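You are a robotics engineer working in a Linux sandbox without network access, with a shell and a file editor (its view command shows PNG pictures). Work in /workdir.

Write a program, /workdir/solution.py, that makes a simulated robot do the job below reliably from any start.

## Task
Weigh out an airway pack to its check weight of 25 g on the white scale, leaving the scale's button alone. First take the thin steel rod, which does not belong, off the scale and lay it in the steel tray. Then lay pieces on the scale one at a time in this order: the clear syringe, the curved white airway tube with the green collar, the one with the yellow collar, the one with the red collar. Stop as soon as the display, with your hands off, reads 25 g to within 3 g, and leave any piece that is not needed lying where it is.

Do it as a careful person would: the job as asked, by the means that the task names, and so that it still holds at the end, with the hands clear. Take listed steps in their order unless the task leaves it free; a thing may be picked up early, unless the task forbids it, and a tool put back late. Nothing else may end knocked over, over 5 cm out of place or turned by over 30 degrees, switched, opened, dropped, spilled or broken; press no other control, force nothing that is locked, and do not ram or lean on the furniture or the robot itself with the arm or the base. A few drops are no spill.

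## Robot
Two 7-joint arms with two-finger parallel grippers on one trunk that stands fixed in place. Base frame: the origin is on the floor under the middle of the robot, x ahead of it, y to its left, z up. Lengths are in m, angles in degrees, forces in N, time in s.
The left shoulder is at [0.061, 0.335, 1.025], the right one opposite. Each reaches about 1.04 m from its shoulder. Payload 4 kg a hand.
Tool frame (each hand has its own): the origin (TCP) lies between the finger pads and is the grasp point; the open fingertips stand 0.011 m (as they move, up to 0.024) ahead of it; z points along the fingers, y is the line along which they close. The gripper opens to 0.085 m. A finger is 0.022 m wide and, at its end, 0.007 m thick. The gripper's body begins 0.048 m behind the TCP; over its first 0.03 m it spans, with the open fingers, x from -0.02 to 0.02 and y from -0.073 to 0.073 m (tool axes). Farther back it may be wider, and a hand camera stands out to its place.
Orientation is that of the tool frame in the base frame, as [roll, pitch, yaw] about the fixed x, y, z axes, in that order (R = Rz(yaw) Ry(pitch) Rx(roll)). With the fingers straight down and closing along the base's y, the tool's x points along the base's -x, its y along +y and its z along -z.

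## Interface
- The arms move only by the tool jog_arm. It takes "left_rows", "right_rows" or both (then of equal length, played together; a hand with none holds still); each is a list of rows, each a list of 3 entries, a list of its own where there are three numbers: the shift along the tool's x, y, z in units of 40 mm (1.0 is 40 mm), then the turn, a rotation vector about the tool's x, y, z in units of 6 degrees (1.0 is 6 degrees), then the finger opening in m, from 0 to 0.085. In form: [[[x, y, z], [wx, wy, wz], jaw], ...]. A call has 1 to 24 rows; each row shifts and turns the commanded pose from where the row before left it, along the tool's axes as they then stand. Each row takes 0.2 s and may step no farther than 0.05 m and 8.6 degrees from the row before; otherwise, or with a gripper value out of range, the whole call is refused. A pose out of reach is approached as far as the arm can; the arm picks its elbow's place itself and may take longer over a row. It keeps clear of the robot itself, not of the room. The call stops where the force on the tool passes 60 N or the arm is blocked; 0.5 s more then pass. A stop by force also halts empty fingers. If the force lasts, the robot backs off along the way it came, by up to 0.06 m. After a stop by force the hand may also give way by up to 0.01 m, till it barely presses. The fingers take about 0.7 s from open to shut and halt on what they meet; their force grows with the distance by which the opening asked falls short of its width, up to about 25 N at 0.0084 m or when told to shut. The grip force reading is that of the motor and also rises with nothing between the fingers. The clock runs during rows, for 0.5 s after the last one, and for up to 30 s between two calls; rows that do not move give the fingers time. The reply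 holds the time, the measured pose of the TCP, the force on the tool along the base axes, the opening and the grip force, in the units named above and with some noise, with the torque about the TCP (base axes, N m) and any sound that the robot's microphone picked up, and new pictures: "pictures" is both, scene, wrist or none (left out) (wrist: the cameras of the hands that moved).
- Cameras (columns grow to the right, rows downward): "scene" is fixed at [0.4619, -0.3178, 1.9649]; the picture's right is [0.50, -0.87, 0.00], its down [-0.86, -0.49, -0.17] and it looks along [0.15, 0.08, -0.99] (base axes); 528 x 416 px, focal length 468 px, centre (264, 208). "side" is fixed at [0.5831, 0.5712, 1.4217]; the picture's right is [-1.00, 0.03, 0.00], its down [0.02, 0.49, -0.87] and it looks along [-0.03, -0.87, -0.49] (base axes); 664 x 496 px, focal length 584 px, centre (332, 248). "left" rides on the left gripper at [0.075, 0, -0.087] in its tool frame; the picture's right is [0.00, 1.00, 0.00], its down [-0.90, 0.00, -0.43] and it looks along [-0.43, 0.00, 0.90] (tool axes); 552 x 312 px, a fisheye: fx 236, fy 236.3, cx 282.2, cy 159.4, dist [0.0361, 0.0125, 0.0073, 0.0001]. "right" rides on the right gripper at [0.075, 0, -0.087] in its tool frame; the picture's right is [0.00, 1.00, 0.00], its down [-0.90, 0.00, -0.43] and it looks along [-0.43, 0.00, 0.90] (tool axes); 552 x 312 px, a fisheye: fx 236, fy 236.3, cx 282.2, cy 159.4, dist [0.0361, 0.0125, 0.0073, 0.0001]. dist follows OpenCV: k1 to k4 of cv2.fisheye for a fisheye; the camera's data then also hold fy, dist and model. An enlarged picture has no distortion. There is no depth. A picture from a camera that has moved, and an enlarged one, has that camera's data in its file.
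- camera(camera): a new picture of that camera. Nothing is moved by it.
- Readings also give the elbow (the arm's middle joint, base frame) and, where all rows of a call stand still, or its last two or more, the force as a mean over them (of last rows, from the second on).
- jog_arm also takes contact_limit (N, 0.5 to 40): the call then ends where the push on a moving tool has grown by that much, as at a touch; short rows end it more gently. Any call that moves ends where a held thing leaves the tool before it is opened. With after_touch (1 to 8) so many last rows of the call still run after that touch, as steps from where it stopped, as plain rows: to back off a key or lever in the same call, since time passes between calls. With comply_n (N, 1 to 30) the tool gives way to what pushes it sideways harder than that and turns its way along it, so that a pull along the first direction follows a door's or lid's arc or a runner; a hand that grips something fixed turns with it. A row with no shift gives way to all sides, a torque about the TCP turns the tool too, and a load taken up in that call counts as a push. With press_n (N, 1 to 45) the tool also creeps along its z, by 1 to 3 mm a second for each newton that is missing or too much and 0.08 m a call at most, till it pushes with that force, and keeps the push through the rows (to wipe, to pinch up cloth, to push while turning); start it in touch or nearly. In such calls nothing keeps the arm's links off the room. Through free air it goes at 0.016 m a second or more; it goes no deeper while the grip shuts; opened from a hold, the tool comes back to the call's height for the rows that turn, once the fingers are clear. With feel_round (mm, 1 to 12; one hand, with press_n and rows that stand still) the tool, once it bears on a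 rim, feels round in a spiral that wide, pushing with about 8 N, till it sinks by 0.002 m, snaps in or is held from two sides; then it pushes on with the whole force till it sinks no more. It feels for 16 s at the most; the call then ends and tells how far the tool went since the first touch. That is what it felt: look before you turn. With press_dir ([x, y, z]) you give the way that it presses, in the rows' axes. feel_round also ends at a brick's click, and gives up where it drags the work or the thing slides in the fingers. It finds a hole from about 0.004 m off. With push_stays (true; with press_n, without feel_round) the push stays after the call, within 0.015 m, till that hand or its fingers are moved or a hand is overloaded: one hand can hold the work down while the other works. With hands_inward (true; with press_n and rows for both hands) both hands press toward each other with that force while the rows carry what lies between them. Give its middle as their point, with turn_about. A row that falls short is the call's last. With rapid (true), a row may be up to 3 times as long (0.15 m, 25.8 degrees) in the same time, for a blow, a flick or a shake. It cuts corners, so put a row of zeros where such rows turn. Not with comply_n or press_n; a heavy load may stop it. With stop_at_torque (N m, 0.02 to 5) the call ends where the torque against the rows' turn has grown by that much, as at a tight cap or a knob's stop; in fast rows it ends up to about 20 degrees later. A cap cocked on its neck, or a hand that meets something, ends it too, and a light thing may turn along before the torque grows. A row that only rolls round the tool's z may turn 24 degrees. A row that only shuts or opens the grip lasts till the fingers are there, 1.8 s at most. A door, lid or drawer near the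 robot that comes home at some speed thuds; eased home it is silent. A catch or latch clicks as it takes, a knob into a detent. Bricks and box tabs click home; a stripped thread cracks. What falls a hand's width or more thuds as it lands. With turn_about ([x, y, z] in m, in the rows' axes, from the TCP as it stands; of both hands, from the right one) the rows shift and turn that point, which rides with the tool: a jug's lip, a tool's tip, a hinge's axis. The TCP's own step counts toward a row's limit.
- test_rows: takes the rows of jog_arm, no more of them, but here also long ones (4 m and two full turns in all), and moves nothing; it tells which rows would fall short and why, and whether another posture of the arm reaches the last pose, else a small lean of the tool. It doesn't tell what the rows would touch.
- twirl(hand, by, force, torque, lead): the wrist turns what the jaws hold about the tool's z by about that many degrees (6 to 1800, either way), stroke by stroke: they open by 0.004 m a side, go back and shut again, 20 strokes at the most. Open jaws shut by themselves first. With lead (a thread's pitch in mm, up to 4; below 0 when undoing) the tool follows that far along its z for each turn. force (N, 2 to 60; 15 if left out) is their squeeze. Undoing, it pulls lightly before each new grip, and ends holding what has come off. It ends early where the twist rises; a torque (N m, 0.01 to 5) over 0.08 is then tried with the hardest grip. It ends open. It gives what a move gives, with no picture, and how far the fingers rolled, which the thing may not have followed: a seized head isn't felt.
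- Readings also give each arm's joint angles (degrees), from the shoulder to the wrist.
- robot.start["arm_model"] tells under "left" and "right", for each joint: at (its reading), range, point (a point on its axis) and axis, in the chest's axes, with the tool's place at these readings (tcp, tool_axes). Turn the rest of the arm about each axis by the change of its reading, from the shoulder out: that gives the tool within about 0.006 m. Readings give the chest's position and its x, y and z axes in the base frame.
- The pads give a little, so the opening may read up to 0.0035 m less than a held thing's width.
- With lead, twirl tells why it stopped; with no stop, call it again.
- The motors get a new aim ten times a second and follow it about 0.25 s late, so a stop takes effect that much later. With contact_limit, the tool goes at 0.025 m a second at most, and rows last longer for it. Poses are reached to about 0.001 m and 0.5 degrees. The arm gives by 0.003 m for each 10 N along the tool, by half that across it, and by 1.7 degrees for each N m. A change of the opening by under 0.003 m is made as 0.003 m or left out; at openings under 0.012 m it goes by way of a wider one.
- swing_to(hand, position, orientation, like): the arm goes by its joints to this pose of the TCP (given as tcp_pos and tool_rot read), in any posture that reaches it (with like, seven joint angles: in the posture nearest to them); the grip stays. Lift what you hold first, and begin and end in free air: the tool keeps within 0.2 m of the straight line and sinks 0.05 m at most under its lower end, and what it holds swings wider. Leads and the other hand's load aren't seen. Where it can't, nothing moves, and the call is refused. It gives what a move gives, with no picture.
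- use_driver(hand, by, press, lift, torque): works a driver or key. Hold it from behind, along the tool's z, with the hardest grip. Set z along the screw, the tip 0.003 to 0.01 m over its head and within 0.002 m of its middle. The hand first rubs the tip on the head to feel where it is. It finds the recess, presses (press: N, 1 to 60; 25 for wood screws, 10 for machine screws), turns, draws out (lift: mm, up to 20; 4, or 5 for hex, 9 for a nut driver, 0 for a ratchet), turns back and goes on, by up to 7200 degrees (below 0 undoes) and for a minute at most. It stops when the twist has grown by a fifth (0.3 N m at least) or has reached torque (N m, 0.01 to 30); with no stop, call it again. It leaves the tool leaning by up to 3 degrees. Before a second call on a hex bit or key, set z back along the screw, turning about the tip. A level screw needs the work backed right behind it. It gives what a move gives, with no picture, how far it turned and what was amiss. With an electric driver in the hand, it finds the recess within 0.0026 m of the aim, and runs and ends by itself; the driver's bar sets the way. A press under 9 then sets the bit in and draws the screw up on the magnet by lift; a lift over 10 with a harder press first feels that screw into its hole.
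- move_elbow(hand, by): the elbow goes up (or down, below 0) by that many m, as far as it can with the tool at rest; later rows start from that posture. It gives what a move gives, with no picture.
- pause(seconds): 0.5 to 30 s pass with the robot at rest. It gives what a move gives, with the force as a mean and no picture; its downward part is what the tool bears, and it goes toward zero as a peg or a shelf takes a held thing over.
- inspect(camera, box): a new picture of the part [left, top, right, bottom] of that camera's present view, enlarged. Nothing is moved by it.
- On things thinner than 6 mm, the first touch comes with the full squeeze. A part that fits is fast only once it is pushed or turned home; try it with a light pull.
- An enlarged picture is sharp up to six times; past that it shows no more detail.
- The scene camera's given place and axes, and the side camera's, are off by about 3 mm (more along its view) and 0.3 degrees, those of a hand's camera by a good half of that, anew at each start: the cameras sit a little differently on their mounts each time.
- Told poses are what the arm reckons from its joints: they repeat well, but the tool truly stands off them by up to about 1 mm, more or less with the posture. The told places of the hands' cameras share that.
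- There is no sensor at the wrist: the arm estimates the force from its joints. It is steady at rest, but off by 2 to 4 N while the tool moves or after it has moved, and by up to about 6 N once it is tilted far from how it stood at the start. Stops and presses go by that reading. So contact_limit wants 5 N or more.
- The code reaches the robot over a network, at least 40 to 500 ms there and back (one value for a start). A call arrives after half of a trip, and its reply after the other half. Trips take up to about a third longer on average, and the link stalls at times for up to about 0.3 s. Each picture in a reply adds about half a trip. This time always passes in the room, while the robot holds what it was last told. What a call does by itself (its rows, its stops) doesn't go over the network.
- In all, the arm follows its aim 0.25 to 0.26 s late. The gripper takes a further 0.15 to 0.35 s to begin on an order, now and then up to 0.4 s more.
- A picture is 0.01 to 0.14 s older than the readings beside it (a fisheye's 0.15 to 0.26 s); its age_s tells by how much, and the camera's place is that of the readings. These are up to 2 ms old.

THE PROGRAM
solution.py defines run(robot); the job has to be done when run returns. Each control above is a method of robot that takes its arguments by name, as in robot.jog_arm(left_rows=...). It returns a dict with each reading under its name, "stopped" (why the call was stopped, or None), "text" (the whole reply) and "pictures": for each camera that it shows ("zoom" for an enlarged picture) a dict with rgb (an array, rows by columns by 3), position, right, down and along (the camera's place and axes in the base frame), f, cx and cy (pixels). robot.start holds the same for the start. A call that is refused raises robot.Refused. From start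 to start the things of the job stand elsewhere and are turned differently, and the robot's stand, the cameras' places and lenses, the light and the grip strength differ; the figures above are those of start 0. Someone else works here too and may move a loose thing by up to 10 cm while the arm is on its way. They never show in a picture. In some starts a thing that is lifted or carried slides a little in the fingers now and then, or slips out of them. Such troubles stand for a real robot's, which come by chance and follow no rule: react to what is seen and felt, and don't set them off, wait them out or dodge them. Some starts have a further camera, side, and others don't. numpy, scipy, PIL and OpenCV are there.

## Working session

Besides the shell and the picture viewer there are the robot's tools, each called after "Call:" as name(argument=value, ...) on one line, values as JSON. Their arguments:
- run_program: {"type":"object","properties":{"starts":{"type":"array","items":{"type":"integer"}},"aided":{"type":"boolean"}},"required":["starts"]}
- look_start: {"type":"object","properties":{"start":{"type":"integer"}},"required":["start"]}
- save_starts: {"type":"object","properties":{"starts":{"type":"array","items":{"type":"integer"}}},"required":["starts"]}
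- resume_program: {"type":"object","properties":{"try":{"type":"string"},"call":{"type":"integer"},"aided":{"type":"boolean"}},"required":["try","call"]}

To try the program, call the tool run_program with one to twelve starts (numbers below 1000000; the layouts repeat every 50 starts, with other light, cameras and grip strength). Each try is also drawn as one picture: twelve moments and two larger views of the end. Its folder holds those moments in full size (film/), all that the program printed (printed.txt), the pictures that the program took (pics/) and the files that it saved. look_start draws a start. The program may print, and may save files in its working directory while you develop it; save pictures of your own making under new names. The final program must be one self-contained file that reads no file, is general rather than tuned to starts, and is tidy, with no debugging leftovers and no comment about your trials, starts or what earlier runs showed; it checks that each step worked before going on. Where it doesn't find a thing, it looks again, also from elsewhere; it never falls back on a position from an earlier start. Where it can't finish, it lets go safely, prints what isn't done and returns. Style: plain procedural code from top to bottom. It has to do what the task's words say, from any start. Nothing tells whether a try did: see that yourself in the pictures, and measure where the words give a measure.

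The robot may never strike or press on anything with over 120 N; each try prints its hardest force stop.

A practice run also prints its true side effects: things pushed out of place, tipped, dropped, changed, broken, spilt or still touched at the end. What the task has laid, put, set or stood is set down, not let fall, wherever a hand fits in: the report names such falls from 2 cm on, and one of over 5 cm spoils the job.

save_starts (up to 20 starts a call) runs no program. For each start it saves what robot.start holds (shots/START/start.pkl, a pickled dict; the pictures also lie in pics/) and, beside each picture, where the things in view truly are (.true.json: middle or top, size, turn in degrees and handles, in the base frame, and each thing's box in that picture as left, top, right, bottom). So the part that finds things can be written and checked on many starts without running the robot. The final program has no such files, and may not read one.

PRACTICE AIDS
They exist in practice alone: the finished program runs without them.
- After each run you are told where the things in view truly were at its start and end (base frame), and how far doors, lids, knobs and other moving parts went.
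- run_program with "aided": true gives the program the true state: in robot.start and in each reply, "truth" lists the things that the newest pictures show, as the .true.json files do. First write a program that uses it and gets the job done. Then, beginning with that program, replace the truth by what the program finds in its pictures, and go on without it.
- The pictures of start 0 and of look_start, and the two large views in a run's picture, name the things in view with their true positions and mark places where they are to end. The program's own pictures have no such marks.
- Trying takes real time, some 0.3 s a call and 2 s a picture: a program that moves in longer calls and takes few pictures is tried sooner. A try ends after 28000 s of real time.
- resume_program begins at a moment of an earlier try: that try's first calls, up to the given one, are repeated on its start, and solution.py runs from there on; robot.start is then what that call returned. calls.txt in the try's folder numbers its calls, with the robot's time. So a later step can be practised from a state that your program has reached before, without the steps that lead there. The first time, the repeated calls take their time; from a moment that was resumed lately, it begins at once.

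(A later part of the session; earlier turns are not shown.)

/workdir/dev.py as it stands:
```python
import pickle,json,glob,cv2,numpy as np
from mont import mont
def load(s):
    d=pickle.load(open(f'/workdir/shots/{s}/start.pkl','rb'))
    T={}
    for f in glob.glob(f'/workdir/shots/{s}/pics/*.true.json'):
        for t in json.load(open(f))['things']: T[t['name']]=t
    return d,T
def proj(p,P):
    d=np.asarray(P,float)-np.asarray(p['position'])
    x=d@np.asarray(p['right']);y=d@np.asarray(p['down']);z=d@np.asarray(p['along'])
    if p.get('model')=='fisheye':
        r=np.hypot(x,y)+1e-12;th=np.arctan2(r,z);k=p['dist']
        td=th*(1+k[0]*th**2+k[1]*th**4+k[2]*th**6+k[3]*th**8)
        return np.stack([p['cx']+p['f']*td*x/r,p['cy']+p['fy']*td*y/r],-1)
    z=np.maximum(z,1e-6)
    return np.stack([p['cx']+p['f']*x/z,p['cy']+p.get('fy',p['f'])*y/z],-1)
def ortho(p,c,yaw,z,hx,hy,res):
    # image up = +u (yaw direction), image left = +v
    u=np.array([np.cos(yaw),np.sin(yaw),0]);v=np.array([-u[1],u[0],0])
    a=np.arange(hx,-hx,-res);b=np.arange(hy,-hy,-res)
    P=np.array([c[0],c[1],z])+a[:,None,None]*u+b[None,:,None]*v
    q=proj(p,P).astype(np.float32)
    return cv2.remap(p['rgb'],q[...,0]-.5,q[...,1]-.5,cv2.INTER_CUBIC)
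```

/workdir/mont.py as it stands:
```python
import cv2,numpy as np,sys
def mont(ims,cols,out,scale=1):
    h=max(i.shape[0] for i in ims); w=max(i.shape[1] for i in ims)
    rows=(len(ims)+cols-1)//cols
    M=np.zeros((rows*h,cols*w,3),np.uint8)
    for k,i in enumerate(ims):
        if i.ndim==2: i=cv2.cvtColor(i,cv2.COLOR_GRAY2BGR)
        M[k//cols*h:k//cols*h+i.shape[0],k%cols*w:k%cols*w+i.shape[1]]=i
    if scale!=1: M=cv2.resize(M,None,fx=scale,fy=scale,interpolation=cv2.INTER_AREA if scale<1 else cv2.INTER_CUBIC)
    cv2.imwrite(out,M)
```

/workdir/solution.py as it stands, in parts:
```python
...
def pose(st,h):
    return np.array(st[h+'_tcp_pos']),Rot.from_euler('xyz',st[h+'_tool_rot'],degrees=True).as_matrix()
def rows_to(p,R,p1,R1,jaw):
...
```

View /workdir/v/a.png

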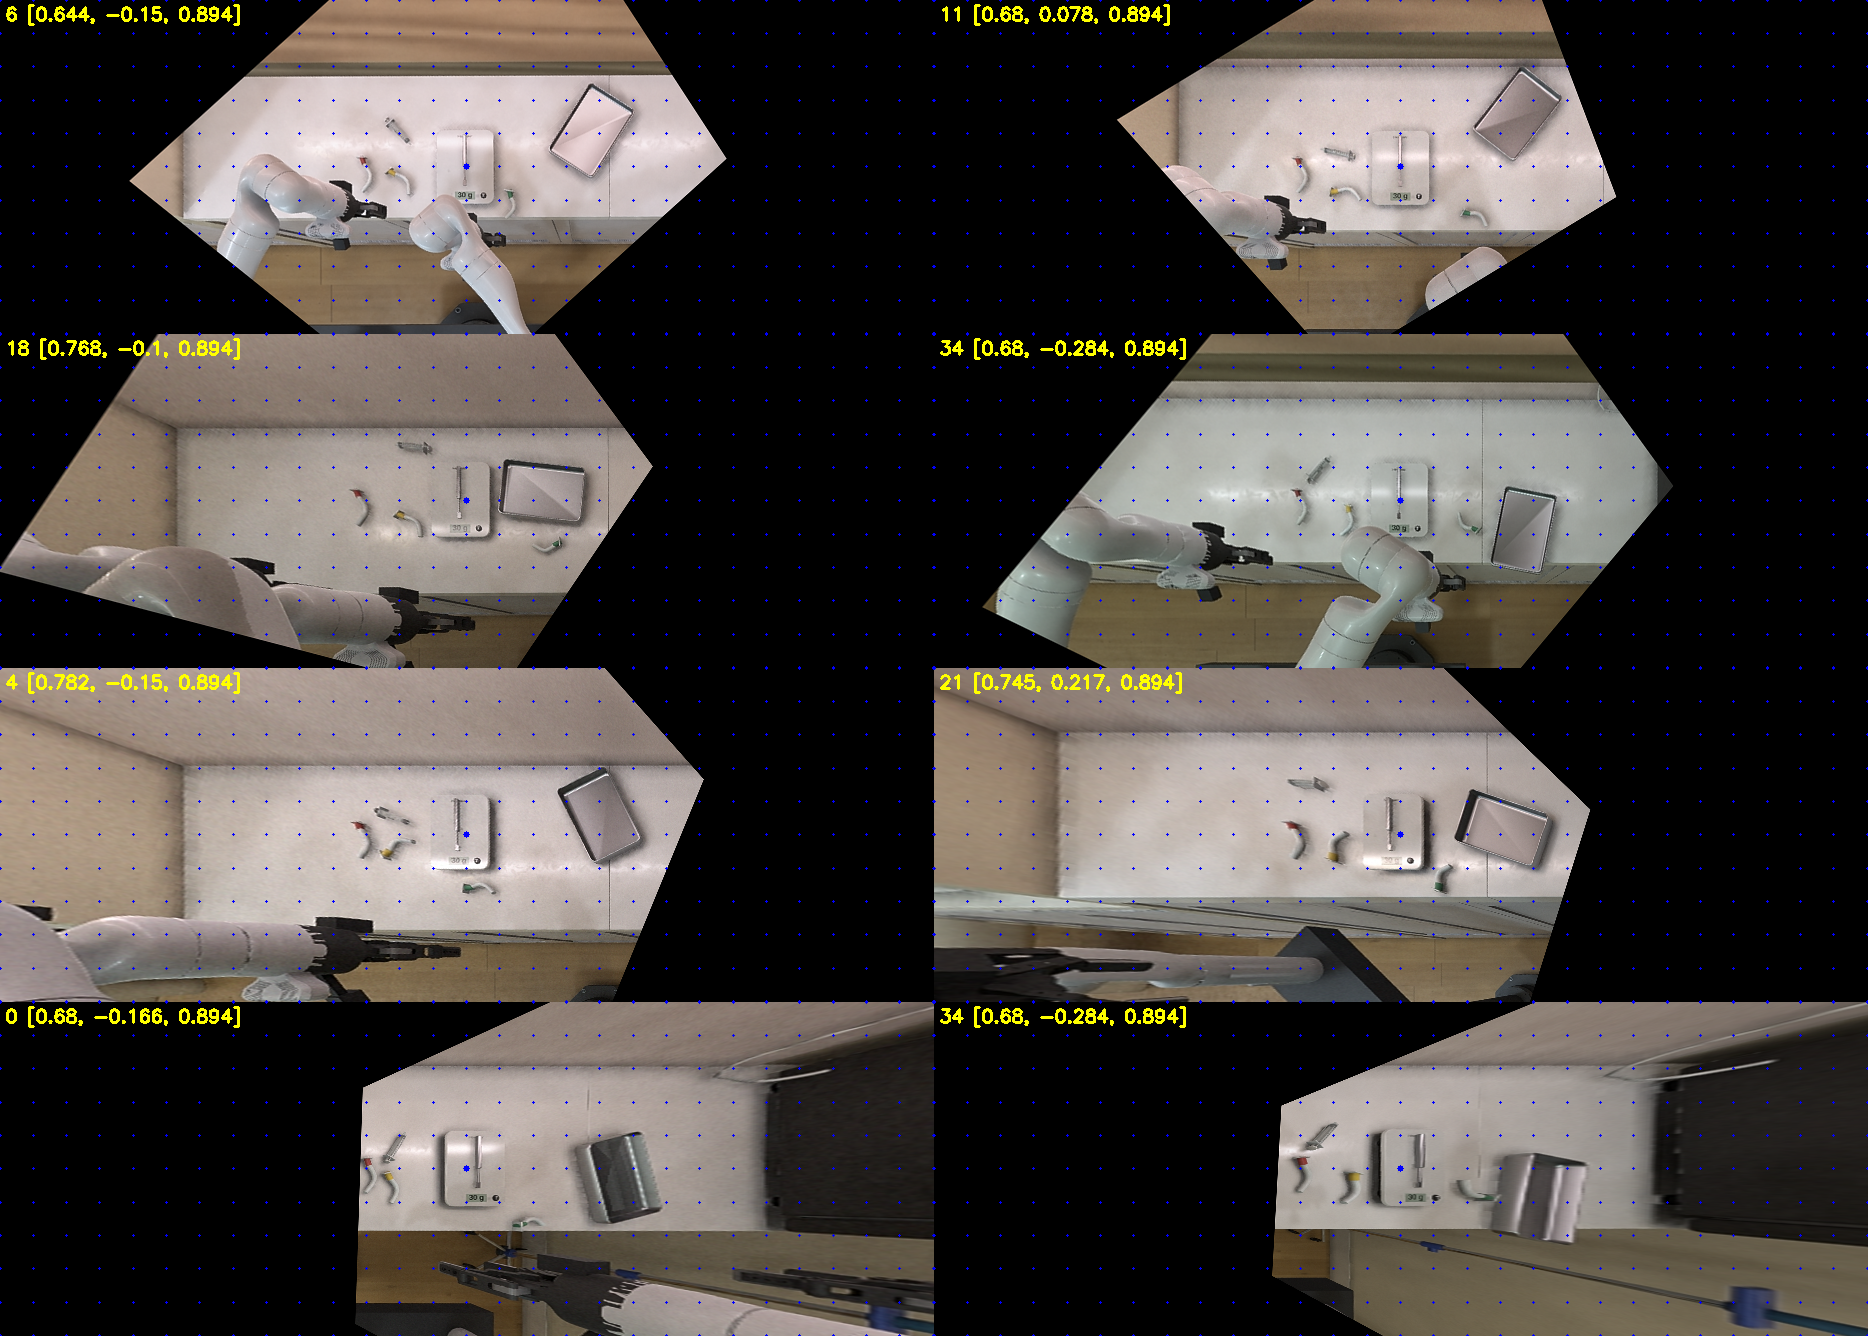

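```bash
cd /workdir; df -h . | tail -1; mkdir -p src; cat > src/a_head.py <<'E'
"""Weigh out an airway pack: rod into the tray, then pieces onto the scale until it reads 25 g.

A thing's pose is [x, y, yaw, side], where side is -1 for an airway that lies on its other face.
A hand's pose is [x, y, z, heading, pitch, roll]: heading is the way its camera side points, pitch
leans the fingers that way, and roll leans them sideways. Lengths are in m, angles in radians.
"""
import cv2
import numpy as np
from scipy.spatial.transform import Rotation

CHECK_WEIGHT, TOLERANCE = 25, 3
PIECES = ("syringe", "green", "yellow", "red")
HANDS = ("left", "right")
DEG = np.pi / 180

COUNTER_HEIGHT = 0.885
TOP = {"counter": 0.0, "scale": 0.018, "tray": 0.002}
ROOM = {"scale": (-0.070, 0.110, -0.085, 0.085), "tray": (-0.112, 0.112, -0.072, 0.072)}
SLOT = {"rod": (0, 0), "syringe": (0.03, 0.052), "green": (0.04, -0.05), "yellow": (0.04, 0), "red": (-0.04, 0)}
BUTTON = (-0.086, -0.055)
DISPLAY = (-0.086, 0.0)

WRIST_TO_TCP = 0.3095
UPPER_ARM, FOREARM = 0.421, 0.3145
REACH = 0.727
TIP_GAP = 0.0015
TOUCH = 6


E
cat > src/b_shapes.py <<'E'
# ---------------------------------------------------------------- shapes

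def airway(length):
    """Shape of a curved airway tube with its collar and flange at the -x end."""
    spine = length * np.array([(-.5, -.095), (-.285, -.01), (-.11, .117), (.02, .164),
                               (.144, .164), (.267, .111), (.525, -.091)])
    x, y = spine[0]
    body = [(*a, *b, 0.0065, 0.014) for a, b in zip(spine, spine[1:])]
    body.append((x, y - 0.014, x, y + 0.014, 0.002, 0.019))
    grips = [(length * gx, length * gy, way * DEG, cost) for gx, gy, way, cost in
             [(.08, .16, 0, 0), (-.04, .138, 19, 0), (-.15, .086, 31, .2), (.2, .136, -21, .2), (.33, .06, -35, .6)]]
    return dict(body=body, grips=grips, width=0.012, axis=0.007, spine=spine)


# body: upright slabs with round ends (x0, y0, x1, y1, radius, height); grips: (x, y, direction, cost)
SHAPES = {
    "scale": dict(body=[(-0.093, v, 0.093, v, 0.017, 0.018) for v in np.linspace(-0.068, 0.068, 7)]
                  + [(u, -0.068, u, 0.068, 0.017, 0.018) for u in (-0.093, 0.093)]
                  + [(*BUTTON, *BUTTON, 0.018, 0.026)], axis=0.018),
    "tray": dict(body=[(-0.116, v, 0.116, v, 0.004, 0.024) for v in (-0.076, 0.076)]
                 + [(u, -0.076, u, 0.076, 0.004, 0.024) for u in (-0.116, 0.116)], axis=0.024),
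    "rod": dict(body=[(-0.071, 0, 0.071, 0, 0.005, 0.009)], width=0.009, axis=0.005,
                grips=[(-0.018, 0, 0, 0), (-0.032, 0, 0, .3), (0.002, 0, 0, .3)]),
    "syringe": dict(body=[(-0.045, 0, 0.046, 0, 0.008, 0.016), (0.037, -0.014, 0.037, 0.014, 0.002, 0.016)],
                    width=0.016, axis=0.008, grips=[(0, 0, 0, 0), (-0.018, 0, 0, .3), (0.014, 0, 0, .3)]),
    "green": airway(0.08),
    "yellow": airway(0.09),
    "red": airway(0.10),
}


def wrap(angle):
    return (angle + np.pi) % (2 * np.pi) - np.pi


def turned(points, angle):
    points, cos, sin = np.asarray(points, float), np.cos(angle), np.sin(angle)
    return np.stack([points[..., 0] * cos - points[..., 1] * sin, points[..., 0] * sin + points[..., 1] * cos], -1)


def placed(points, pose):
    """A thing's own points (n, 2) in the base frame, for one pose or an array of poses."""
    pose = np.asarray(pose, float)[..., None, :]
    mirror = np.stack([np.ones_like(pose[..., 3]), pose[..., 3]], -1)
    return pose[..., :2] + turned(np.asarray(points, float) * mirror, pose[..., 2])


def local(points, pose):
    return turned(np.asarray(points) - pose[:2], -pose[2])


def beads(name):
    """Points along the middle of a piece, and the piece's radius at each."""
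    rows = np.array([(*point, part[4]) for part in SHAPES[name]["body"] for point in
                     np.linspace(part[:2], part[2:4], 2 + int(np.hypot(*np.subtract(part[:2], part[2:4])) / 0.016))])
    return rows[:, :2], rows[:, 2]


def margin_in(points, target, pose):
    """How far points lie inside the part of the scale or tray where things may be laid."""
    u, v = np.moveaxis(local(points, pose), -1, 0)
    low_u, high_u, low_v, high_v = ROOM[target]
    return np.minimum(np.minimum(u - low_u, high_u - u), np.minimum(v - low_v, high_v - v))


def support(job, point):
    """What lies under a point: the scale, the tray or the bare counter."""
    for name, half in (("scale", (0.11, 0.085)), ("tray", (0.12, 0.08))):
        if name in job["poses"] and np.all(np.abs(local(point[:2], job["poses"][name])) < half):
            return name
    return "counter"


def foot(job, name, pose):
    return job["level"] + (0 if name in ROOM else TOP[support(job, pose)])


def obstacles(job, names):
    """The slabs of these things in the base frame, with the heights of their tops."""
    slabs = [np.array([[9.0, 9.0, 9.0, 9.0, 0.0, 0.0]])]
    for name in names:
        pose, body = job["poses"][name], np.array(SHAPES[name]["body"])
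        slabs.append(np.column_stack([placed(body[:, :2], pose), placed(body[:, 2:4], pose),
                                      body[:, 4], body[:, 5] + foot(job, name, pose)]))
    return np.vstack(slabs)


def gaps(points, slabs):
    """Distance, seen from above, from each point to each slab."""
    dx, dy = points[..., 0, None] - slabs[:, 0], points[..., 1, None] - slabs[:, 1]
    sx, sy = slabs[:, 2] - slabs[:, 0], slabs[:, 3] - slabs[:, 1]
    share = np.clip((dx * sx + dy * sy) / (sx * sx + sy * sy + 1e-12), 0, 1)
    return np.hypot(dx - share * sx, dy - share * sy) - slabs[:, 4]


def clearance(points, slabs):
    """Least distance from each set of points (..., n, 3) to the slabs."""
    flat = points.reshape(-1, 3)
    near = gaps(flat[::7], slabs).min(0) < 0.06
    near[0] = True
    return np.maximum(gaps(points, slabs[near]), points[..., 2, None] - slabs[near, 5]).min((-1, -2))


E
cat > src/e_arm.py <<'E'
# ---------------------------------------------------------------- the arms

def tool_axes(pose):
    """Rotation matrices of hand poses."""
    pose = np.asarray(pose, float)
    angles = np.stack([pose[..., 3], pose[..., 5], -pose[..., 4]], -1)
    axes = Rotation.from_euler("ZXY", angles.reshape(-1, 3)).as_matrix() * (1, -1, -1)
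    return axes.reshape(pose.shape[:-1] + (3, 3))


def in_base(points, pose):
    pose = np.asarray(pose, float)
    return pose[..., None, :3] + points @ np.swapaxes(tool_axes(pose), -1, -2)


def tip_ahead(jaw):
    """How far the fingertips stand ahead of the TCP; they swing forward as they close."""
    return np.sqrt(0.0571 ** 2 - (jaw / 2 - 0.0049) ** 2) - 0.0324


def finger_points(jaw):
    """Points on one finger, from its tip back to its knuckle, in the tool frame."""
    sections = [(0, 0.011, 0, 0.007), (0.007, 0.011, 0, 0.0135), (0.02, 0.011, 0, 0.0135), (0.038, 0.019, 0, 0.032)]
    return np.array([(x, jaw / 2 + y, tip_ahead(jaw) - back) for back, half, *sides in sections
                     for x in (-half, 0, half) for y in sides])


def hand_points(jaw):
    half = np.vstack([finger_points(jaw), [(-0.014, 0.069, -0.07), (0.014, 0.069, -0.07), (-0.054, 0.018, -0.08),
                                           (-0.054, 0.018, -0.13), (0.098, 0.015, -0.1), (-0.046, 0.02, -0.19)]])
    return np.vstack([half, half * (1, -1, 1)])


def lowest(pose, jaw):
    return in_base(hand_points(jaw), pose)[..., 2].min(-1)


def shoulder(job, hand):
    return np.add(job["robot"].start["chest position"], job["robot"].start["arm_model"][hand]["point"][1])


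def outward(job, hand, point):
    offset = np.asarray(point)[..., :2] - shoulder(job, hand)[:2]
    return np.arctan2(offset[..., 1], offset[..., 0])


def strain(job, hand, pose):
    """A cost for how awkward hand poses are for the arm; infinite where it cannot take them."""
    ahead = tool_axes(pose)[..., 2]
    arm = pose[..., :3] - WRIST_TO_TCP * ahead - shoulder(job, hand)
    span = np.linalg.norm(arm, axis=-1)
    bend = np.arccos(np.clip((span ** 2 + FOREARM ** 2 - UPPER_ARM ** 2) / (2 * span * FOREARM), -1, 1))
    slope, way = np.arcsin(arm[..., 2] / span) - bend, np.arctan2(arm[..., 1], arm[..., 0])
    forearm = np.stack([np.cos(slope) * np.cos(way), np.cos(slope) * np.sin(way), np.sin(slope)], -1)
    wrist = np.arccos(np.clip((forearm * ahead).sum(-1), -1, 1))
    twist = np.abs(wrap(pose[..., 3] - outward(job, hand, pose)))
    cost = (np.maximum(span - 0.69, 0) / 0.035) ** 2 + np.maximum(1 - wrist / (20 * DEG), 0) ** 2 + (twist / 2) ** 2
    return np.where((span < REACH) & (span > 0.3) & (twist < 125 * DEG) & (wrist < 105 * DEG), cost, np.inf)


def hand_pose(job, hand):
    """The measured pose, with the heading counted on from the last one that was asked for."""
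    axes = Rotation.from_euler("xyz", job["now"][hand + "_tool_rot"], degrees=True).as_matrix() * (1, -1, -1)
    heading, roll, pitch = Rotation.from_matrix(axes).as_euler("ZXY")
    heading = job["heading"][hand] + wrap(heading - job["heading"][hand])
    return np.array([*job["now"][hand + "_tcp_pos"], heading, -pitch, roll])


def raised(pose, up, back=0.0):
    """A hand pose moved straight up, and back along its fingers."""
    pose = np.array(pose, float)
    pose[..., :3] += np.array([0, 0, up]) - back * tool_axes(pose)[..., 2]
    return pose


def rows_through(job, hand, poses, jaw, step, turn):
    """Rows that lead through these poses, and the heading that each row ends with."""
    path = [hand_pose(job, hand)]
    for pose in poses:
        pose, way = np.array(pose, float), outward(job, hand, pose)
        pose[3] = way + wrap(pose[3] - way)
        change = pose - path[-1]
        count = max(np.linalg.norm(change[:3]) / step, np.linalg.norm(change[3:]) / turn, 1)
        path.extend(np.linspace(path[-1], pose, int(np.ceil(count)) + 1)[1:])
    rows = []
    for here, there in zip(path, path[1:]):
        axes = tool_axes(here)
        spin = Rotation.from_matrix(axes.T @ tool_axes(there)).as_rotvec()
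        rows.append([(axes.T @ (there - here)[:3] / 0.04).tolist(), (spin / (6 * DEG)).tolist(), float(jaw)])
    return rows, [pose[3] for pose in path[1:]]


def in_reach(job, hand, poses):
    for step, turn in ((0.15, 25 * DEG), (1.0, 90 * DEG)):
        rows, _ = rows_through(job, hand, poses, job["jaw"][hand], step, turn)
        if len(rows) <= 24:
            return "every row is in reach" in job["robot"].test_rows(**{hand + "_rows": rows})["text"]
    return False


def move(job, hand, poses, jaw=None, step=0.03, **options):
    """Take a hand through these poses and let it settle; False if it was stopped on the way."""
    jaw = job["jaw"][hand] = job["jaw"][hand] if jaw is None else jaw
    rows, headings = rows_through(job, hand, poses, jaw, step, 6.5 * DEG)
    rows += [[[0, 0, 0], [0, 0, 0], float(jaw)]] * 2
    headings += [hand_pose(job, hand)[3] if not headings else headings[-1]] * 2
    for first in range(0, len(rows), 24):
        job["now"] = job["robot"].jog_arm(**{hand + "_rows": rows[first:first + 24]}, **options)
        job["heading"][hand] = np.mean(headings[first:first + 24])
        if job["now"]["stopped"]:
            return False
    return True


def arrived(job, hand, pose):
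    here = hand_pose(job, hand)
    return np.linalg.norm(here[:3] - pose[:3]) < 0.006 and np.abs(wrap(here[3:] - pose[3:])).max() < 3 * DEG


def rest_pose(job, hand):
    x, y, _ = shoulder(job, hand)
    return np.array([x + 0.25, y * 1.1, job["level"] + 0.13, 0, 0, 0])


def route(job, hand, pose):
    """Way of an empty hand to a pose: above all the things, and below the wall cabinet."""
    here = hand_pose(job, hand)
    if np.linalg.norm(here[:2] - pose[:2]) < 0.02 and abs(wrap(here[3] - pose[3])) < 20 * DEG:
        return [pose]
    ends = []
    for end in (here, pose):
        height = lowest(end, job["jaw"][hand]) - job["level"]
        ends.append(raised(end, np.clip(height, 0.06, 0.14) - height))
    return ends + [pose]


def park(job, hand):
    rest = rest_pose(job, hand)
    if not arrived(job, hand, rest):
        move(job, hand, route(job, hand, rest))


def travel(job, hand, pose, jaw=None):
    """Take an empty hand to a pose, with the other one out of its way."""
    park(job, HANDS[hand == "left"])
    move(job, hand, route(job, hand, pose), jaw)
    if not arrived(job, hand, pose):
        move(job, hand, [pose])
    return arrived(job, hand, pose)


E
cat > src/f_plan.py <<'E'
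# ---------------------------------------------------------------- planning

def wall_cost(job, points):
    """Things stand in front of the wall, so it is best to go no farther back than they do."""
    scale = job["poses"]["scale"]
    slabs = obstacles(job, job["poses"])[1:]
    known = (np.maximum(local(slabs[:, :2], scale), local(slabs[:, 2:4], scale))[:, 0] + slabs[:, 4]).max()
    return (np.maximum(local(points[..., :2], scale)[..., 0].max(-1) - known, 0) / 0.025) ** 2


def crowding(room, wanted):
    return np.where(room > 0.001, 4 * np.maximum(1 - room / wanted, 0) ** 2, np.inf)


def grasps(job, hand, name, pitch):
    """The best ways for a hand at this pitch to take a piece.

    The jaws may be set askew to a piece that cannot be reached squarely: closing turns it into line.
    Each way is (cost, hand pose, opening, the piece's pose once it is gripped).
    """
    shape, pose = SHAPES[name], job["poses"][name]
    grid = np.meshgrid(range(len(shape["grips"])), (0, np.pi), np.arange(-50, 51, 10) * DEG, np.array((-8, 0, 8)) * DEG)
    index, flip, skew, roll = (axis.ravel() for axis in grid)
    grips = np.array(shape["grips"])[index]
    point = placed(grips[:, :2], pose)
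    heading = pose[2] + pose[3] * grips[:, 2] + flip + skew
    hands = np.column_stack([point, 0 * roll, heading, pitch + 0 * roll, roll])
    hands[:, 2] = foot(job, name, pose) + TIP_GAP - lowest(hands, shape["width"])
    ahead = tool_axes(hands)[:, :, 2]
    depth = (hands[:, 2] - foot(job, name, pose) - shape["axis"]) / -ahead[:, 2]
    hands[:, :2] += turned((0.007 * np.sin(pitch), 0), heading) - ahead[:, :2] * depth[:, None]
    cost = (grips[:, 3] + np.abs(skew) / (9 * DEG) + np.abs(roll) / (8 * DEG) * (0.012 / shape["width"]) ** 2
            + ((pitch - 15 * DEG) / (28 * DEG)) ** 2 + strain(job, hand, raised(hands, 0.04)))
    best = [i for i in np.argsort(cost)[:30] if np.isfinite(cost[i])]
    if not best:
        return []
    hands, cost, point, skew = hands[best], cost[best], point[best], skew[best]
    held = np.column_stack([point + turned(pose[:2] - point, skew), pose[2] + skew, pose[3] + 0 * skew])
    slabs = obstacles(job, job["poses"])
    others = obstacles(job, [other for other in job["poses"] if other not in (name, support(job, pose))])
    spots, radii = beads(name)
    swing = (gaps(placed(spots, held), others).min(-1) - radii).min(-1)
    cost = cost + 3 * ((swing < 0.003) & (np.abs(skew) > 1e-3))
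    if support(job, pose) == "scale":
        slabs = slabs[slabs[:, 5] > job["level"] + TOP["scale"] + 0.001]
        slabs = np.vstack([obstacles(job, []), slabs])
    openings = shape["width"] + np.array((0.01, 0.016, 0.024, 0.036, 0.05))
    extra = np.array([crowding(clearance(in_base(hand_points(jaw), hands), slabs), 0.01) + 10 * jaw
                      + 150 * jaw * np.abs(np.sin(hands[:, 5])) for jaw in openings])
    cost = cost + extra.min(0) + wall_cost(job, in_base(hand_points(0.04), hands))
    return [(cost[i], hands[i], openings[extra[:, i].argmin()], held[i])
            for i in np.argsort(cost)[:4] if np.isfinite(cost[i])]


def free_places(job, name, target, side):
    """Poses in which a piece lies wholly on the target and clear of the rest, with a cost for each."""
    frame = job["poses"][target]
    u, v, yaw = (axis.ravel() for axis in np.meshgrid(np.arange(-0.09, 0.091, 0.01), np.arange(-0.06, 0.061, 0.01),
                                                      np.arange(0, 360, 10) * DEG))
    poses = np.column_stack([placed(np.column_stack([u, v]), frame), frame[2] + yaw, side + 0 * yaw])
    spots, radii = beads(name)
    points = placed(spots, poses)
    margin = (margin_in(points, target, frame) - radii).min(-1)
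    cost = crowding(margin - 0.004, 0.012) + np.hypot(u - SLOT[name][0], v - SLOT[name][1]) / 0.035 + np.sin(yaw) ** 2
    keep = np.isfinite(cost)
    others = obstacles(job, [other for other in job["poses"] if other != name and other not in ROOM])
    cost = cost[keep] + crowding((gaps(points[keep], others).min(-1) - radii).min(-1) - 0.002, 0.012)
    return poses[keep], cost


def best_place(job, hand, name, target, places, grasp, held, rise):
    """Where to lay a piece that is held like this: (cost, hand pose, the piece's pose), or None."""
    poses, cost = places
    turn = poses[:, 2] - held[2]
    hands = np.tile(grasp, (len(poses), 1))
    hands[:, :2] = poses[:, :2] + turned(grasp[:2] - held[:2], turn)
    hands[:, 2] += rise
    hands[:, 3] += turn
    cost = cost + strain(job, hand, raised(hands, 0.035))
    best = [i for i in np.argsort(cost)[:200] if np.isfinite(cost[i])]
    if not best:
        return None
    slabs = obstacles(job, [other for other in job["poses"] if other != name])
    slabs = np.vstack([slabs[:1], slabs[slabs[:, 5] > job["level"] + TOP[target] + 0.001]])
    points = in_base(hand_points(SHAPES[name]["width"] + 0.012), hands[best])
    total = cost[best] + crowding(clearance(points, slabs) - 0.002, 0.008) + wall_cost(job, points)
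    pick = best[total.argmin()]
    return (total.min(), hands[pick], poses[pick]) if np.isfinite(total.min()) else None


def plans(job, name, target):
    """Ways to bring a piece to its target, the best first; the way a hand is lined up for is preferred."""
    pose = job["poses"][name]
    places = free_places(job, name, target, pose[3])
    rise = job["level"] + TOP[target] - foot(job, name, pose)
    options = []
    for hand in HANDS:
        here = hand_pose(job, hand)
        for pitch in np.arange(0, 51, 5) * DEG:
            for cost, grasp, jaw, held in grasps(job, hand, name, pitch):
                change = np.linalg.norm(wrap(grasp[3:] - here[3:])) * 3 + np.linalg.norm(grasp[:2] - here[:2]) * 3
                options.append((cost + min(change, 1.5), hand, grasp, jaw, held))
    found = []
    for cost, hand, grasp, jaw, held in sorted(options, key=lambda option: option[0]):
        if len(found) >= 6 and cost > min(plan["cost"] for plan in found) - 0.5:
            break
        place = best_place(job, hand, name, target, places, grasp, held, rise)
        if place:
            found.append(dict(cost=cost + place[0], hand=hand, grasp=grasp, jaw=jaw, held=held, rise=rise,
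                              release=place[1], laid=place[2]))
    return sorted(found, key=lambda plan: plan["cost"])


def carry_path(job, name, start, held, end):
    """Poses from start to over the end that keep the piece and the fingers just above what they pass."""
    end = np.array(end)
    end[3] = start[3] + wrap(end[3] - outward_mean(start, end)) - wrap(start[3] - outward_mean(start, end))
    count = int(max(np.linalg.norm(end[:2] - start[:2]) / 0.02, abs(end[3] - start[3]) / (6 * DEG))) + 2
    path = np.linspace(start, end, count)
    turn = path[:, 3] - start[3]
    poses = np.column_stack([path[:, :2] + turned(held[:2] - start[:2], turn), held[2] + turn, held[3] + 0 * turn])
    hand = in_base(hand_points(SHAPES[name]["width"]), path)
    bottom = hand[..., 2].min(-1)
    piece = placed(beads(name)[0], poses)
    points = np.concatenate([hand[..., :2], piece], 1)
    above = np.concatenate([hand[..., 2] - bottom[:, None], 0 * piece[..., 0]], 1)
    slabs = obstacles(job, [other for other in job["poses"] if other != name])
    under = np.where(gaps(points, slabs) < 0.025, slabs[:, 5], job["level"]).max(-1)
    needed = np.maximum((under - above).max(-1) + 0.018, job["level"] + 0.03)
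    needed = np.array([needed[max(i - 1, 0):i + 2].max() for i in range(count)])
    path[:, 2] += needed - bottom
    return list(path)


def outward_mean(start, end):
    return np.arctan2(start[1] + end[1], start[0] + end[0]) * 0.5


E
cat > t_plan.py <<'E'
from dev import *
import time,sys
src=''.join(open(f'src/{n}.py').read() for n in ['a_head','b_shapes','e_arm','f_plan'])
exec(src)
NAMES={'skin retractor':'rod','steel instrument tray':'tray','medium syringe':'syringe','swab scale':'scale','green oral airway':'green','yellow oral airway':'yellow','red oral airway':'red'}
class R: pass
def mkjob(s):
    d,T=load(s);r=R();r.start=d
    poses={NAMES[n]:np.array([*t['centre'][:2],np.radians(t['yaw']+(90 if n=='swab scale' else 0)),1.]) for n,t in T.items() if n in NAMES}
    if 'red' not in poses: poses['red']=np.array([*placed([(-0.019,0.302)],poses['scale'])[0],poses['scale'][2]+np.pi,1])
    return dict(robot=r,now=d,level=.885,poses=poses,heading={'left':0,'right':0},jaw={'left':.04,'right':.04})
if __name__=='__main__':
  for s in range(40):
    job=mkjob(s);out=[];t=time.time()
    for n in ('rod',)+PIECES:
        P=plans(job,n,'tray' if n=='rod' else 'scale')
        if not P: out.append(n[:3]+' NONE');continue
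        p=P[0]
        out.append('%s %s c%.1f p%d r%d k%d j%d'%(n[:3],p['hand'][0],p['cost'],round(p['grasp'][4]/DEG),round(p['grasp'][5]/DEG),round((p['held'][2]-job['poses'][n][2])/DEG),p['jaw']*1000))
        job['poses'][n]=p['laid']
    print(s,' | '.join(out),'%.1fs'%(time.time()-t))
E
python3 t_plan.py
```

```text
/dev/vda        252G  1.6G   80G   2% /
0 rod r c1.9 p15 r0 k0 j33 | syr l c2.4 p30 r0 k0 j40 | gre r c2.5 p15 r0 k0 j48 | yel l c3.0 p25 r0 k0 j36 | red l c7.1 p30 r0 k0 j48 2.1s
1 rod r c3.1 p35 r0 k0 j33 | syr l c2.2 p20 r0 k0 j40 | gre r c2.1 p20 r0 k0 j48 | yel l c2.9 p15 r0 k0 j48 | red NONE 1.6s
2 rod r c2.1 p20 r0 k0 j33 | syr r c3.4 p45 r0 k0 j52 | gre l c2.7 p20 r0 k0 j48 | yel l c3.7 p20 r0 k0 j48 | red l c7.1 p15 r0 k0 j36 1.9s
3 rod r c2.4 p25 r0 k0 j33 | syr r c4.1 p50 r0 k0 j40 | gre r c2.3 p15 r0 k0 j48 | yel r c2.7 p15 r0 k0 j36 | red l c9.0 p20 r0 k0 j48 1.7s
4 rod r c2.3 p30 r0 k0 j33 | syr r c3.8 p45 r0 k0 j40 | gre r c2.5 p20 r0 k0 j48 | yel r c4.2 p40 r0 k0 j36 | red r c6.9 p35 r0 k0 j48 1.6s
5 rod r c2.2 p25 r0 k0 j33 | syr l c2.1 p15 r0 k0 j32 | gre r c2.1 p15 r0 k0 j48 | yel r c2.4 p15 r0 k0 j48 | red l c6.9 p15 r0 k0 j48 1.5s
6 rod r c1.9 p15 r0 k0 j33 | syr r c2.1 p25 r0 k0 j40 | gre r c2.0 p15 r0 k0 j48 | yel r c2.1 p10 r0 k0 j48 | red l c5.9 p20 r0 k0 j48 1.6s
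7 rod l c2.5 p30 r0 k0 j33 | syr l c4.7 p40 r0 k10 j40 | gre l c2.0 p15 r0 k0 j48 | yel l c3.6 p25 r0 k0 j48 | red l c6.4 p15 r0 k0 j36 1.6s
8 rod r c3.0 p35 r0 k0 j33 | syr l c2.7 p35 r0 k0 j40 | gre r c2.1 p15 r0 k0 j48 | yel r c2.9 p25 r0 k0 j36 | red l c5.9 p15 r0 k0 j48 1.7s
9 rod l c3.9 p40 r0 k0 j33 | syr l c4.6 p40 r0 k-10 j40 | gre l c2.3 p15 r0 k0 j48 | yel l c3.0 p10 r0 k0 j48 | red l c6.5 p15 r0 k0 j48 1.4s
10 rod r c2.3 p15 r0 k0 j33 | syr l c2.2 p25 r0 k0 j40 | gre r c2.0 p15 r0 k0 j48 | yel r c3.1 p20 r0 k0 j48 | red NONE 1.7s
11 rod r c2.3 p30 r0 k0 j33 | syr l c2.7 p20 r0 k0 j40 | gre r c2.2 p20 r0 k0 j48 | yel r c2.9 p30 r0 k0 j48 | red l c6.0 p15 r0 k0 j48 1.6s
12 rod r c1.9 p15 r0 k0 j33 | syr l c2.3 p25 r0 k0 j40 | gre r c2.2 p15 r0 k0 j48 | yel r c2.6 p25 r0 k0 j48 | red l c6.8 p15 r0 k0 j48 1.4s
13 rod r c1.9 p20 r0 k0 j33 | syr l c2.4 p15 r0 k0 j40 | gre l c2.2 p20 r0 k0 j48 | yel l c2.2 p20 r0 k0 j48 | red l c5.5 p15 r0 k0 j48 1.5s
14 rod r c2.3 p25 r0 k0 j33 | syr l c2.2 p25 r0 k0 j40 | gre r c2.1 p15 r0 k0 j48 | yel l c2.5 p25 r0 k0 j48 | red l c5.9 p15 r0 k0 j48 1.5s
15 rod r c1.9 p15 r0 k0 j33 | syr r c3.2 p40 r0 k0 j40 | gre r c2.5 p15 r0 k0 j48 | yel r c2.1 p15 r0 k0 j36 | red l c6.2 p30 r0 k0 j48 1.6s
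16 rod r c2.3 p25 r0 k0 j33 | syr l c3.5 p45 r0 k0 j52 | gre r c2.3 p20 r0 k0 j48 | yel r c2.1 p20 r0 k0 j48 | red l c6.3 p25 r0 k0 j48 1.5s
17 rod r c2.1 p20 r0 k0 j33 | syr r c2.1 p15 r0 k0 j32 | gre r c2.5 p15 r0 k0 j48 | yel l c3.2 p30 r0 k0 j48 | red l c6.8 p25 r0 k0 j48 2.1s
18 rod r c2.5 p25 r0 k0 j33 | syr r c10.9 p50 r0 k-40 j66 | gre r c2.5 p20 r0 k0 j48 | yel r c2.3 p25 r0 k0 j48 | red l c6.2 p30 r0 k0 j48 1.4s
19 rod r c2.0 p25 r0 k0 j33 | syr l c2.3 p20 r0 k0 j40 | gre r c2.0 p15 r0 k0 j48 | yel l c2.4 p15 r0 k0 j48 | red l c5.9 p15 r0 k0 j48 1.5s
20 rod r c2.2 p20 r0 k0 j33 | syr l c2.4 p30 r0 k0 j40 | gre r c2.5 p20 r0 k0 j48 | yel l c2.9 p30 r0 k0 j48 | red l c6.8 p25 r0 k0 j48 2.0s
21 rod l c5.7 p50 r0 k0 j33 | syr l c6.9 p15 r8 k0 j40 | gre l c2.8 p25 r0 k0 j36 | yel l c2.8 p20 r0 k0 j48 | red l c5.9 p15 r0 k0 j48 1.7s
22 rod r c2.1 p30 r0 k0 j33 | syr r c2.6 p35 r0 k0 j40 | gre r c2.1 p15 r0 k0 j48 | yel r c2.2 p15 r0 k0 j48 | red l c6.2 p25 r0 k0 j48 1.5s
23 rod r c2.0 p20 r0 k0 j33 | syr l c2.1 p15 r0 k0 j40 | gre l c2.3 p20 r0 k0 j48 | yel r c2.5 p20 r0 k0 j48 | red l c6.9 p15 r0 k0 j48 1.4s
24 rod r c2.4 p30 r0 k0 j33 | syr r c3.5 p45 r0 k0 j52 | gre r c2.2 p15 r0 k0 j48 | yel r c2.4 p15 r0 k0 j48 | red l c7.2 p10 r0 k0 j36 1.6s
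25 rod r c2.9 p30 r0 k0 j33 | syr r c3.5 p45 r0 k0 j40 | gre r c2.2 p15 r0 k0 j48 | yel r c4.7 p35 r0 k0 j36 | red NONE 0.9s
26 rod r c2.1 p25 r0 k0 j33 | syr l c2.3 p25 r0 k0 j40 | gre r c2.2 p20 r0 k0 j48 | yel l c3.2 p15 r0 k0 j36 | red NONE 1.6s
27 rod r c2.0 p20 r0 k0 j33 | syr l c3.8 p45 r0 k0 j52 | gre r c2.2 p15 r0 k0 j48 | yel r c2.1 p10 r0 k0 j48 | red r c6.3 p15 r0 k0 j36 1.5s
28 rod r c2.2 p15 r0 k0 j33 | syr l c3.1 p35 r0 k0 j40 | gre r c2.2 p20 r0 k0 j48 | yel l c3.5 p35 r0 k0 j48 | red r c6.9 p15 r0 k0 j48 2.1s
29 rod r c2.3 p25 r0 k0 j33 | syr l c2.5 p15 r0 k0 j40 | gre r c2.2 p20 r0 k0 j48 | yel l c2.8 p20 r0 k0 j36 | red l c6.7 p10 r0 k0 j36 1.7s
30 rod r c2.0 p15 r0 k0 j33 | syr l c7.0 p45 r0 k20 j52 | gre r c2.3 p15 r0 k0 j48 | yel r c2.7 p15 r0 k0 j48 | red r c5.3 p10 r0 k0 j36 1.6s
31 rod l c4.2 p50 r0 k0 j33 | syr l c2.5 p15 r0 k0 j40 | gre l c2.4 p20 r0 k0 j48 | yel l c2.6 p15 r0 k0 j48 | red l c6.2 p15 r0 k0 j48 1.4s
32 rod r c2.2 p15 r0 k0 j33 | syr l c7.7 p50 r0 k20 j66 | gre r c2.1 p15 r0 k0 j48 | yel r c2.6 p15 r0 k0 j48 | red l c6.9 p20 r0 k0 j48 1.5s
33 rod r c2.4 p25 r0 k0 j33 | syr l c4.9 p40 r0 k10 j40 | gre r c2.0 p15 r0 k0 j48 | yel l c2.6 p20 r0 k0 j48 | red l c5.9 p15 r0 k0 j48 1.5s
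34 rod r c1.9 p15 r0 k0 j33 | syr l c3.3 p40 r0 k0 j40 | gre r c2.5 p20 r0 k0 j48 | yel r c3.6 p15 r0 k0 j48 | red r c6.8 p15 r0 k0 j48 2.0s
35 rod r c2.3 p25 r0 k0 j33 | syr l c2.1 p15 r0 k0 j40 | gre l c2.4 p15 r0 k0 j48 | yel l c3.0 p15 r0 k0 j48 | red l c5.7 p15 r0 k0 j48 1.5s
36 rod r c2.0 p20 r0 k0 j33 | syr r c2.5 p35 r0 k0 j40 | gre r c2.2 p15 r0 k0 j48 | yel r c2.1 p15 r0 k0 j36 | red l c6.0 p25 r0 k0 j48 1.5s
37 rod r c2.0 p20 r0 k0 j33 | syr l c2.2 p20 r0 k0 j32 | gre l c2.5 p25 r0 k0 j48 | yel l c2.8 p15 r0 k0 j48 | red l c11.2 p45 r0 k0 j62 1.6s
38 rod l c3.4 p40 r0 k0 j33 | syr l c2.1 p15 r0 k0 j40 | gre l c2.2 p15 r0 k0 j48 | yel l c3.1 p15 r0 k0 j36 | red l c4.9 p15 r0 k0 j48 1.6s
39 rod r c1.9 p15 r0 k0 j33 | syr l c2.6 p30 r0 k0 j40 | gre l c2.7 p20 r0 k0 j48 | yel r c3.4 p25 r0 k0 j48 | red l c6.1 p20 r0 k0 j48 1.8s
```

```bash
cd /workdir; cat > src/x_aided.py <<'E'
import pickle, time
NAMES={'skin retractor':'rod','steel instrument tray':'tray','medium syringe':'syringe','swab scale':'scale','green oral airway':'green','yellow oral airway':'yellow','red oral airway':'red'}
LOG=[]
def proj(p,P):
    d=np.asarray(P,float)-np.asarray(p['position'])
    x=d@np.asarray(p['right']);y=d@np.asarray(p['down']);z=d@np.asarray(p['along'])
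    return np.stack([p['cx']+p['f']*x/z,p['cy']+p.get('fy',p['f'])*y/z],-1)
def note(job,tag,reply):
    T={NAMES[t['name']]:t for t in reply.get('truth',[]) if t['name'] in NAMES}
    for n,t in T.items():
        new=np.array([*t['centre'][:2],np.radians(t['yaw']+(90 if n=='scale' else 0)),1. if t['tilt']<90 else -1.])
        old=job['poses'].get(n)
        if old is not None and n!=job.get('holding') and np.linalg.norm(old[:2]-new[:2])>0.004:
            print('   MOVED',n,tag,'t',job['now']['time'],old.round(3),new.round(3),'by %.3f'%np.linalg.norm(old[:2]-new[:2]),'tilt',t['tilt'],[job['now'][h+'_tcp_pos'] for h in HANDS])
        job['poses'][n]=new;job['T'][n]=t
    for c,p in reply['pictures'].items():
        q=dict(p);q['rgb']=cv2.imencode('.png',p['rgb'])[1]
        LOG.append(dict(tag=tag,cam=c,pic=q,truth=dict(job['T']),seen=list(T),now={k:v for k,v in job['now'].items() if k not in('pictures','truth','text','arm_model')}))
def look(job,hand,tag,wide=True):
    if wide: note(job,tag+':'+hand,job['robot'].camera(camera=hand))
    note(job,tag+':'+hand,job['robot'].inspect(camera=hand,box=[132,10,432,270]))
def scene(job,tag,point=None,half=0.1):
    if point is None: return note(job,tag+':scene',job['robot'].camera(camera='scene'))
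    p=job['robot'].start['pictures']['scene'];q=proj(p,[*point[:2],.9]);h=half*p['f']/np.linalg.norm(p['position']-[*point[:2],.9])
    q=np.clip(q,[h*1.27,h],[528-h*1.27,416-h])
    note(job,tag+':scene',job['robot'].inspect(camera='scene',box=[int(q[0]-h*1.27),int(q[1]-h),int(q[0]+h*1.27),int(q[1]+h)]))
def info(job,hand,tag):
    n=job['now'];print('  ',tag,hand,n['time'],n[hand+'_tcp_pos'],n[hand+'_joint angles'],'w',n[hand+'_grip_width'],'F',n[hand+'_force'],n['stopped'])
def best_plan(job,name,target):
    for plan in plans(job,name,target)[:8]:
        hand=plan['hand'];park(job,HANDS[hand=='left'])
        path=route(job,hand,raised(plan['grasp'],0.03,0.06))+[plan['grasp'],raised(plan['grasp'],0.035),raised(plan['release'],0.03),plan['release']]
        if in_reach(job,hand,path):
            print('   plan',name,hand,'cost %.1f'%plan['cost'],plan['grasp'][:3].round(3),(plan['grasp'][3:]/DEG).round(),'jaw',plan['jaw'],'skew',round((plan['held'][2]-job['poses'][name][2])/DEG),'to',plan['release'][:3].round(3),(plan['release'][3:]/DEG).round())
            return plan
        print('   not in reach',hand,(plan['grasp'][3:]/DEG).round(),(plan['release'][3:]/DEG).round())
def lower(job,hand,pose,depth):
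    if not move(job,hand,[raised(pose,0.008)],step=0.005,contact_limit=TOUCH+2): return True
    return not move(job,hand,[raised(pose,-depth)],step=0.001,contact_limit=TOUCH)
def transfer(job,name,target):
    for attempt in range(4):
        job['holding']=None
        plan=best_plan(job,name,target)
        if not plan: print('NO PLAN');return False
        hand=plan['hand']
        ok=travel(job,hand,raised(plan['grasp'],0.03,0.06),plan['jaw']);info(job,hand,'view %s'%ok)
        before=job['poses'][name]
        look(job,hand,'view-'+name)
        if np.linalg.norm(before[:2]-job['poses'][name][:2])>0.002: continue
        move(job,hand,[raised(plan['grasp'],0.025)])
        look(job,hand,'hover-'+name,False)
        if np.linalg.norm(before[:2]-job['poses'][name][:2])>0.002: continue
        base=foot(job,name,before)
        touched=lower(job,hand,plan['grasp'],0.008);info(job,hand,'down')
        here=hand_pose(job,hand);level=lowest(here,plan['jaw'])
        print('   touch at %.4f'%(level-base),touched,'off',(here-plan['grasp'])[:3].round(4))
        w=SHAPES[name]['width']
        grasp=raised(here,level+TIP_GAP-min(level,lowest(here,w)))
        job['holding']=name
        move(job,hand,[grasp])
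        job['jaw'][hand]=0.0
        job['now']=job['robot'].jog_arm(**{hand+'_rows':[[[0,0,0],[0,0,0],0.0]]});info(job,hand,'shut')
        look(job,hand,'shut-'+name,False)
        held=job['poses'][name];print('   held error',(held-plan['held'])[:2].round(4),round(wrap(held[2]-plan['held'][2])/DEG),job['T'][name]['tilt'])
        grasp=hand_pose(job,hand)
        place=best_place(job,hand,name,target,free_places(job,name,target,held[3]),grasp,held,plan['rise'])
        release=place[1] if place else plan['release']
        ok=move(job,hand,carry_path(job,name,grasp,held,release),step=0.02);info(job,hand,'carried')
        tb=job['poses'][target]
        look(job,hand,'carry-'+name);scene(job,'carry-'+name)
        here=hand_pose(job,hand)
        t=job['T'][name];exp=here[:2]+turned(held[:2]-grasp[:2],here[3]-grasp[3])
        print('   in hand',(np.array(t['centre'][:2])-exp).round(4),'dz %.4f'%(t['centre'][2]-(here[2]-grasp[2])-base-SHAPES[name]['axis']),round(wrap(np.radians(t['yaw'])-held[2]-here[3]+grasp[3])/DEG),'tilt',t['tilt'])
        if not ok or job['now'][hand+'_grip_width']<0.004:
            print('   LOST',job['now']['text'][-400:]);move(job,hand,[raised(here,0.0,0.06)],0.04);look(job,hand,'lost-'+name);scene(job,'lost-'+name);continue
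        touched=lower(job,hand,release,0.006);info(job,hand,'set')
        here=hand_pose(job,hand);print('   set off',(here-release)[:3].round(4),touched)
        move(job,hand,[here],w+0.012)
        move(job,hand,[raised(here,0.03),raised(here,0.03,0.07)]);info(job,hand,'up')
        look(job,hand,'laid-'+name)
        print('   laid error',(job['poses'][name]-(place[2] if place else plan['laid']))[:2].round(4),job['T'][name]['tilt'])
        park(job,hand);info(job,hand,'park')
        scene(job,'after-'+name,placed([DISPLAY],job['poses']['scale'])[0],0.08)
        return True
def run(robot):
    job=dict(robot=robot,now=robot.start,level=COUNTER_HEIGHT,poses={},T={},heading={},jaw={h:0.04 for h in HANDS})
    try:
        for hand in HANDS:
            model=robot.start['arm_model'][hand]
            sign=np.sign(model['axis'][6][2])
            job['heading'][hand]=outward(job,hand,robot.start[hand+'_tcp_pos'])+sign*model['at'][6]*DEG
        note(job,'start',robot.start)
        for hand in HANDS: park(job,hand);info(job,hand,'park')
        scene(job,'parked')
        if 'red' not in job['poses']:
            job['poses']['red']=np.array([*placed([(-0.019,0.302)],job['poses']['scale'])[0],job['poses']['scale'][2]+np.pi,1])
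        for n in ('scale','tray','syringe','green','yellow'): scene(job,'zoom-'+n,job['poses'][n],0.16)
        for n in ('rod','syringe','green','yellow'):
            print(n,transfer(job,n,'tray' if n=='rod' else 'scale'))
        scene(job,'end')
    finally:
        pickle.dump(LOG,open('log.pkl','wb'))
E
cat src/a_head.py src/b_shapes.py src/e_arm.py src/f_plan.py src/x_aided.py > solution.py
```

```text
(no output)
```

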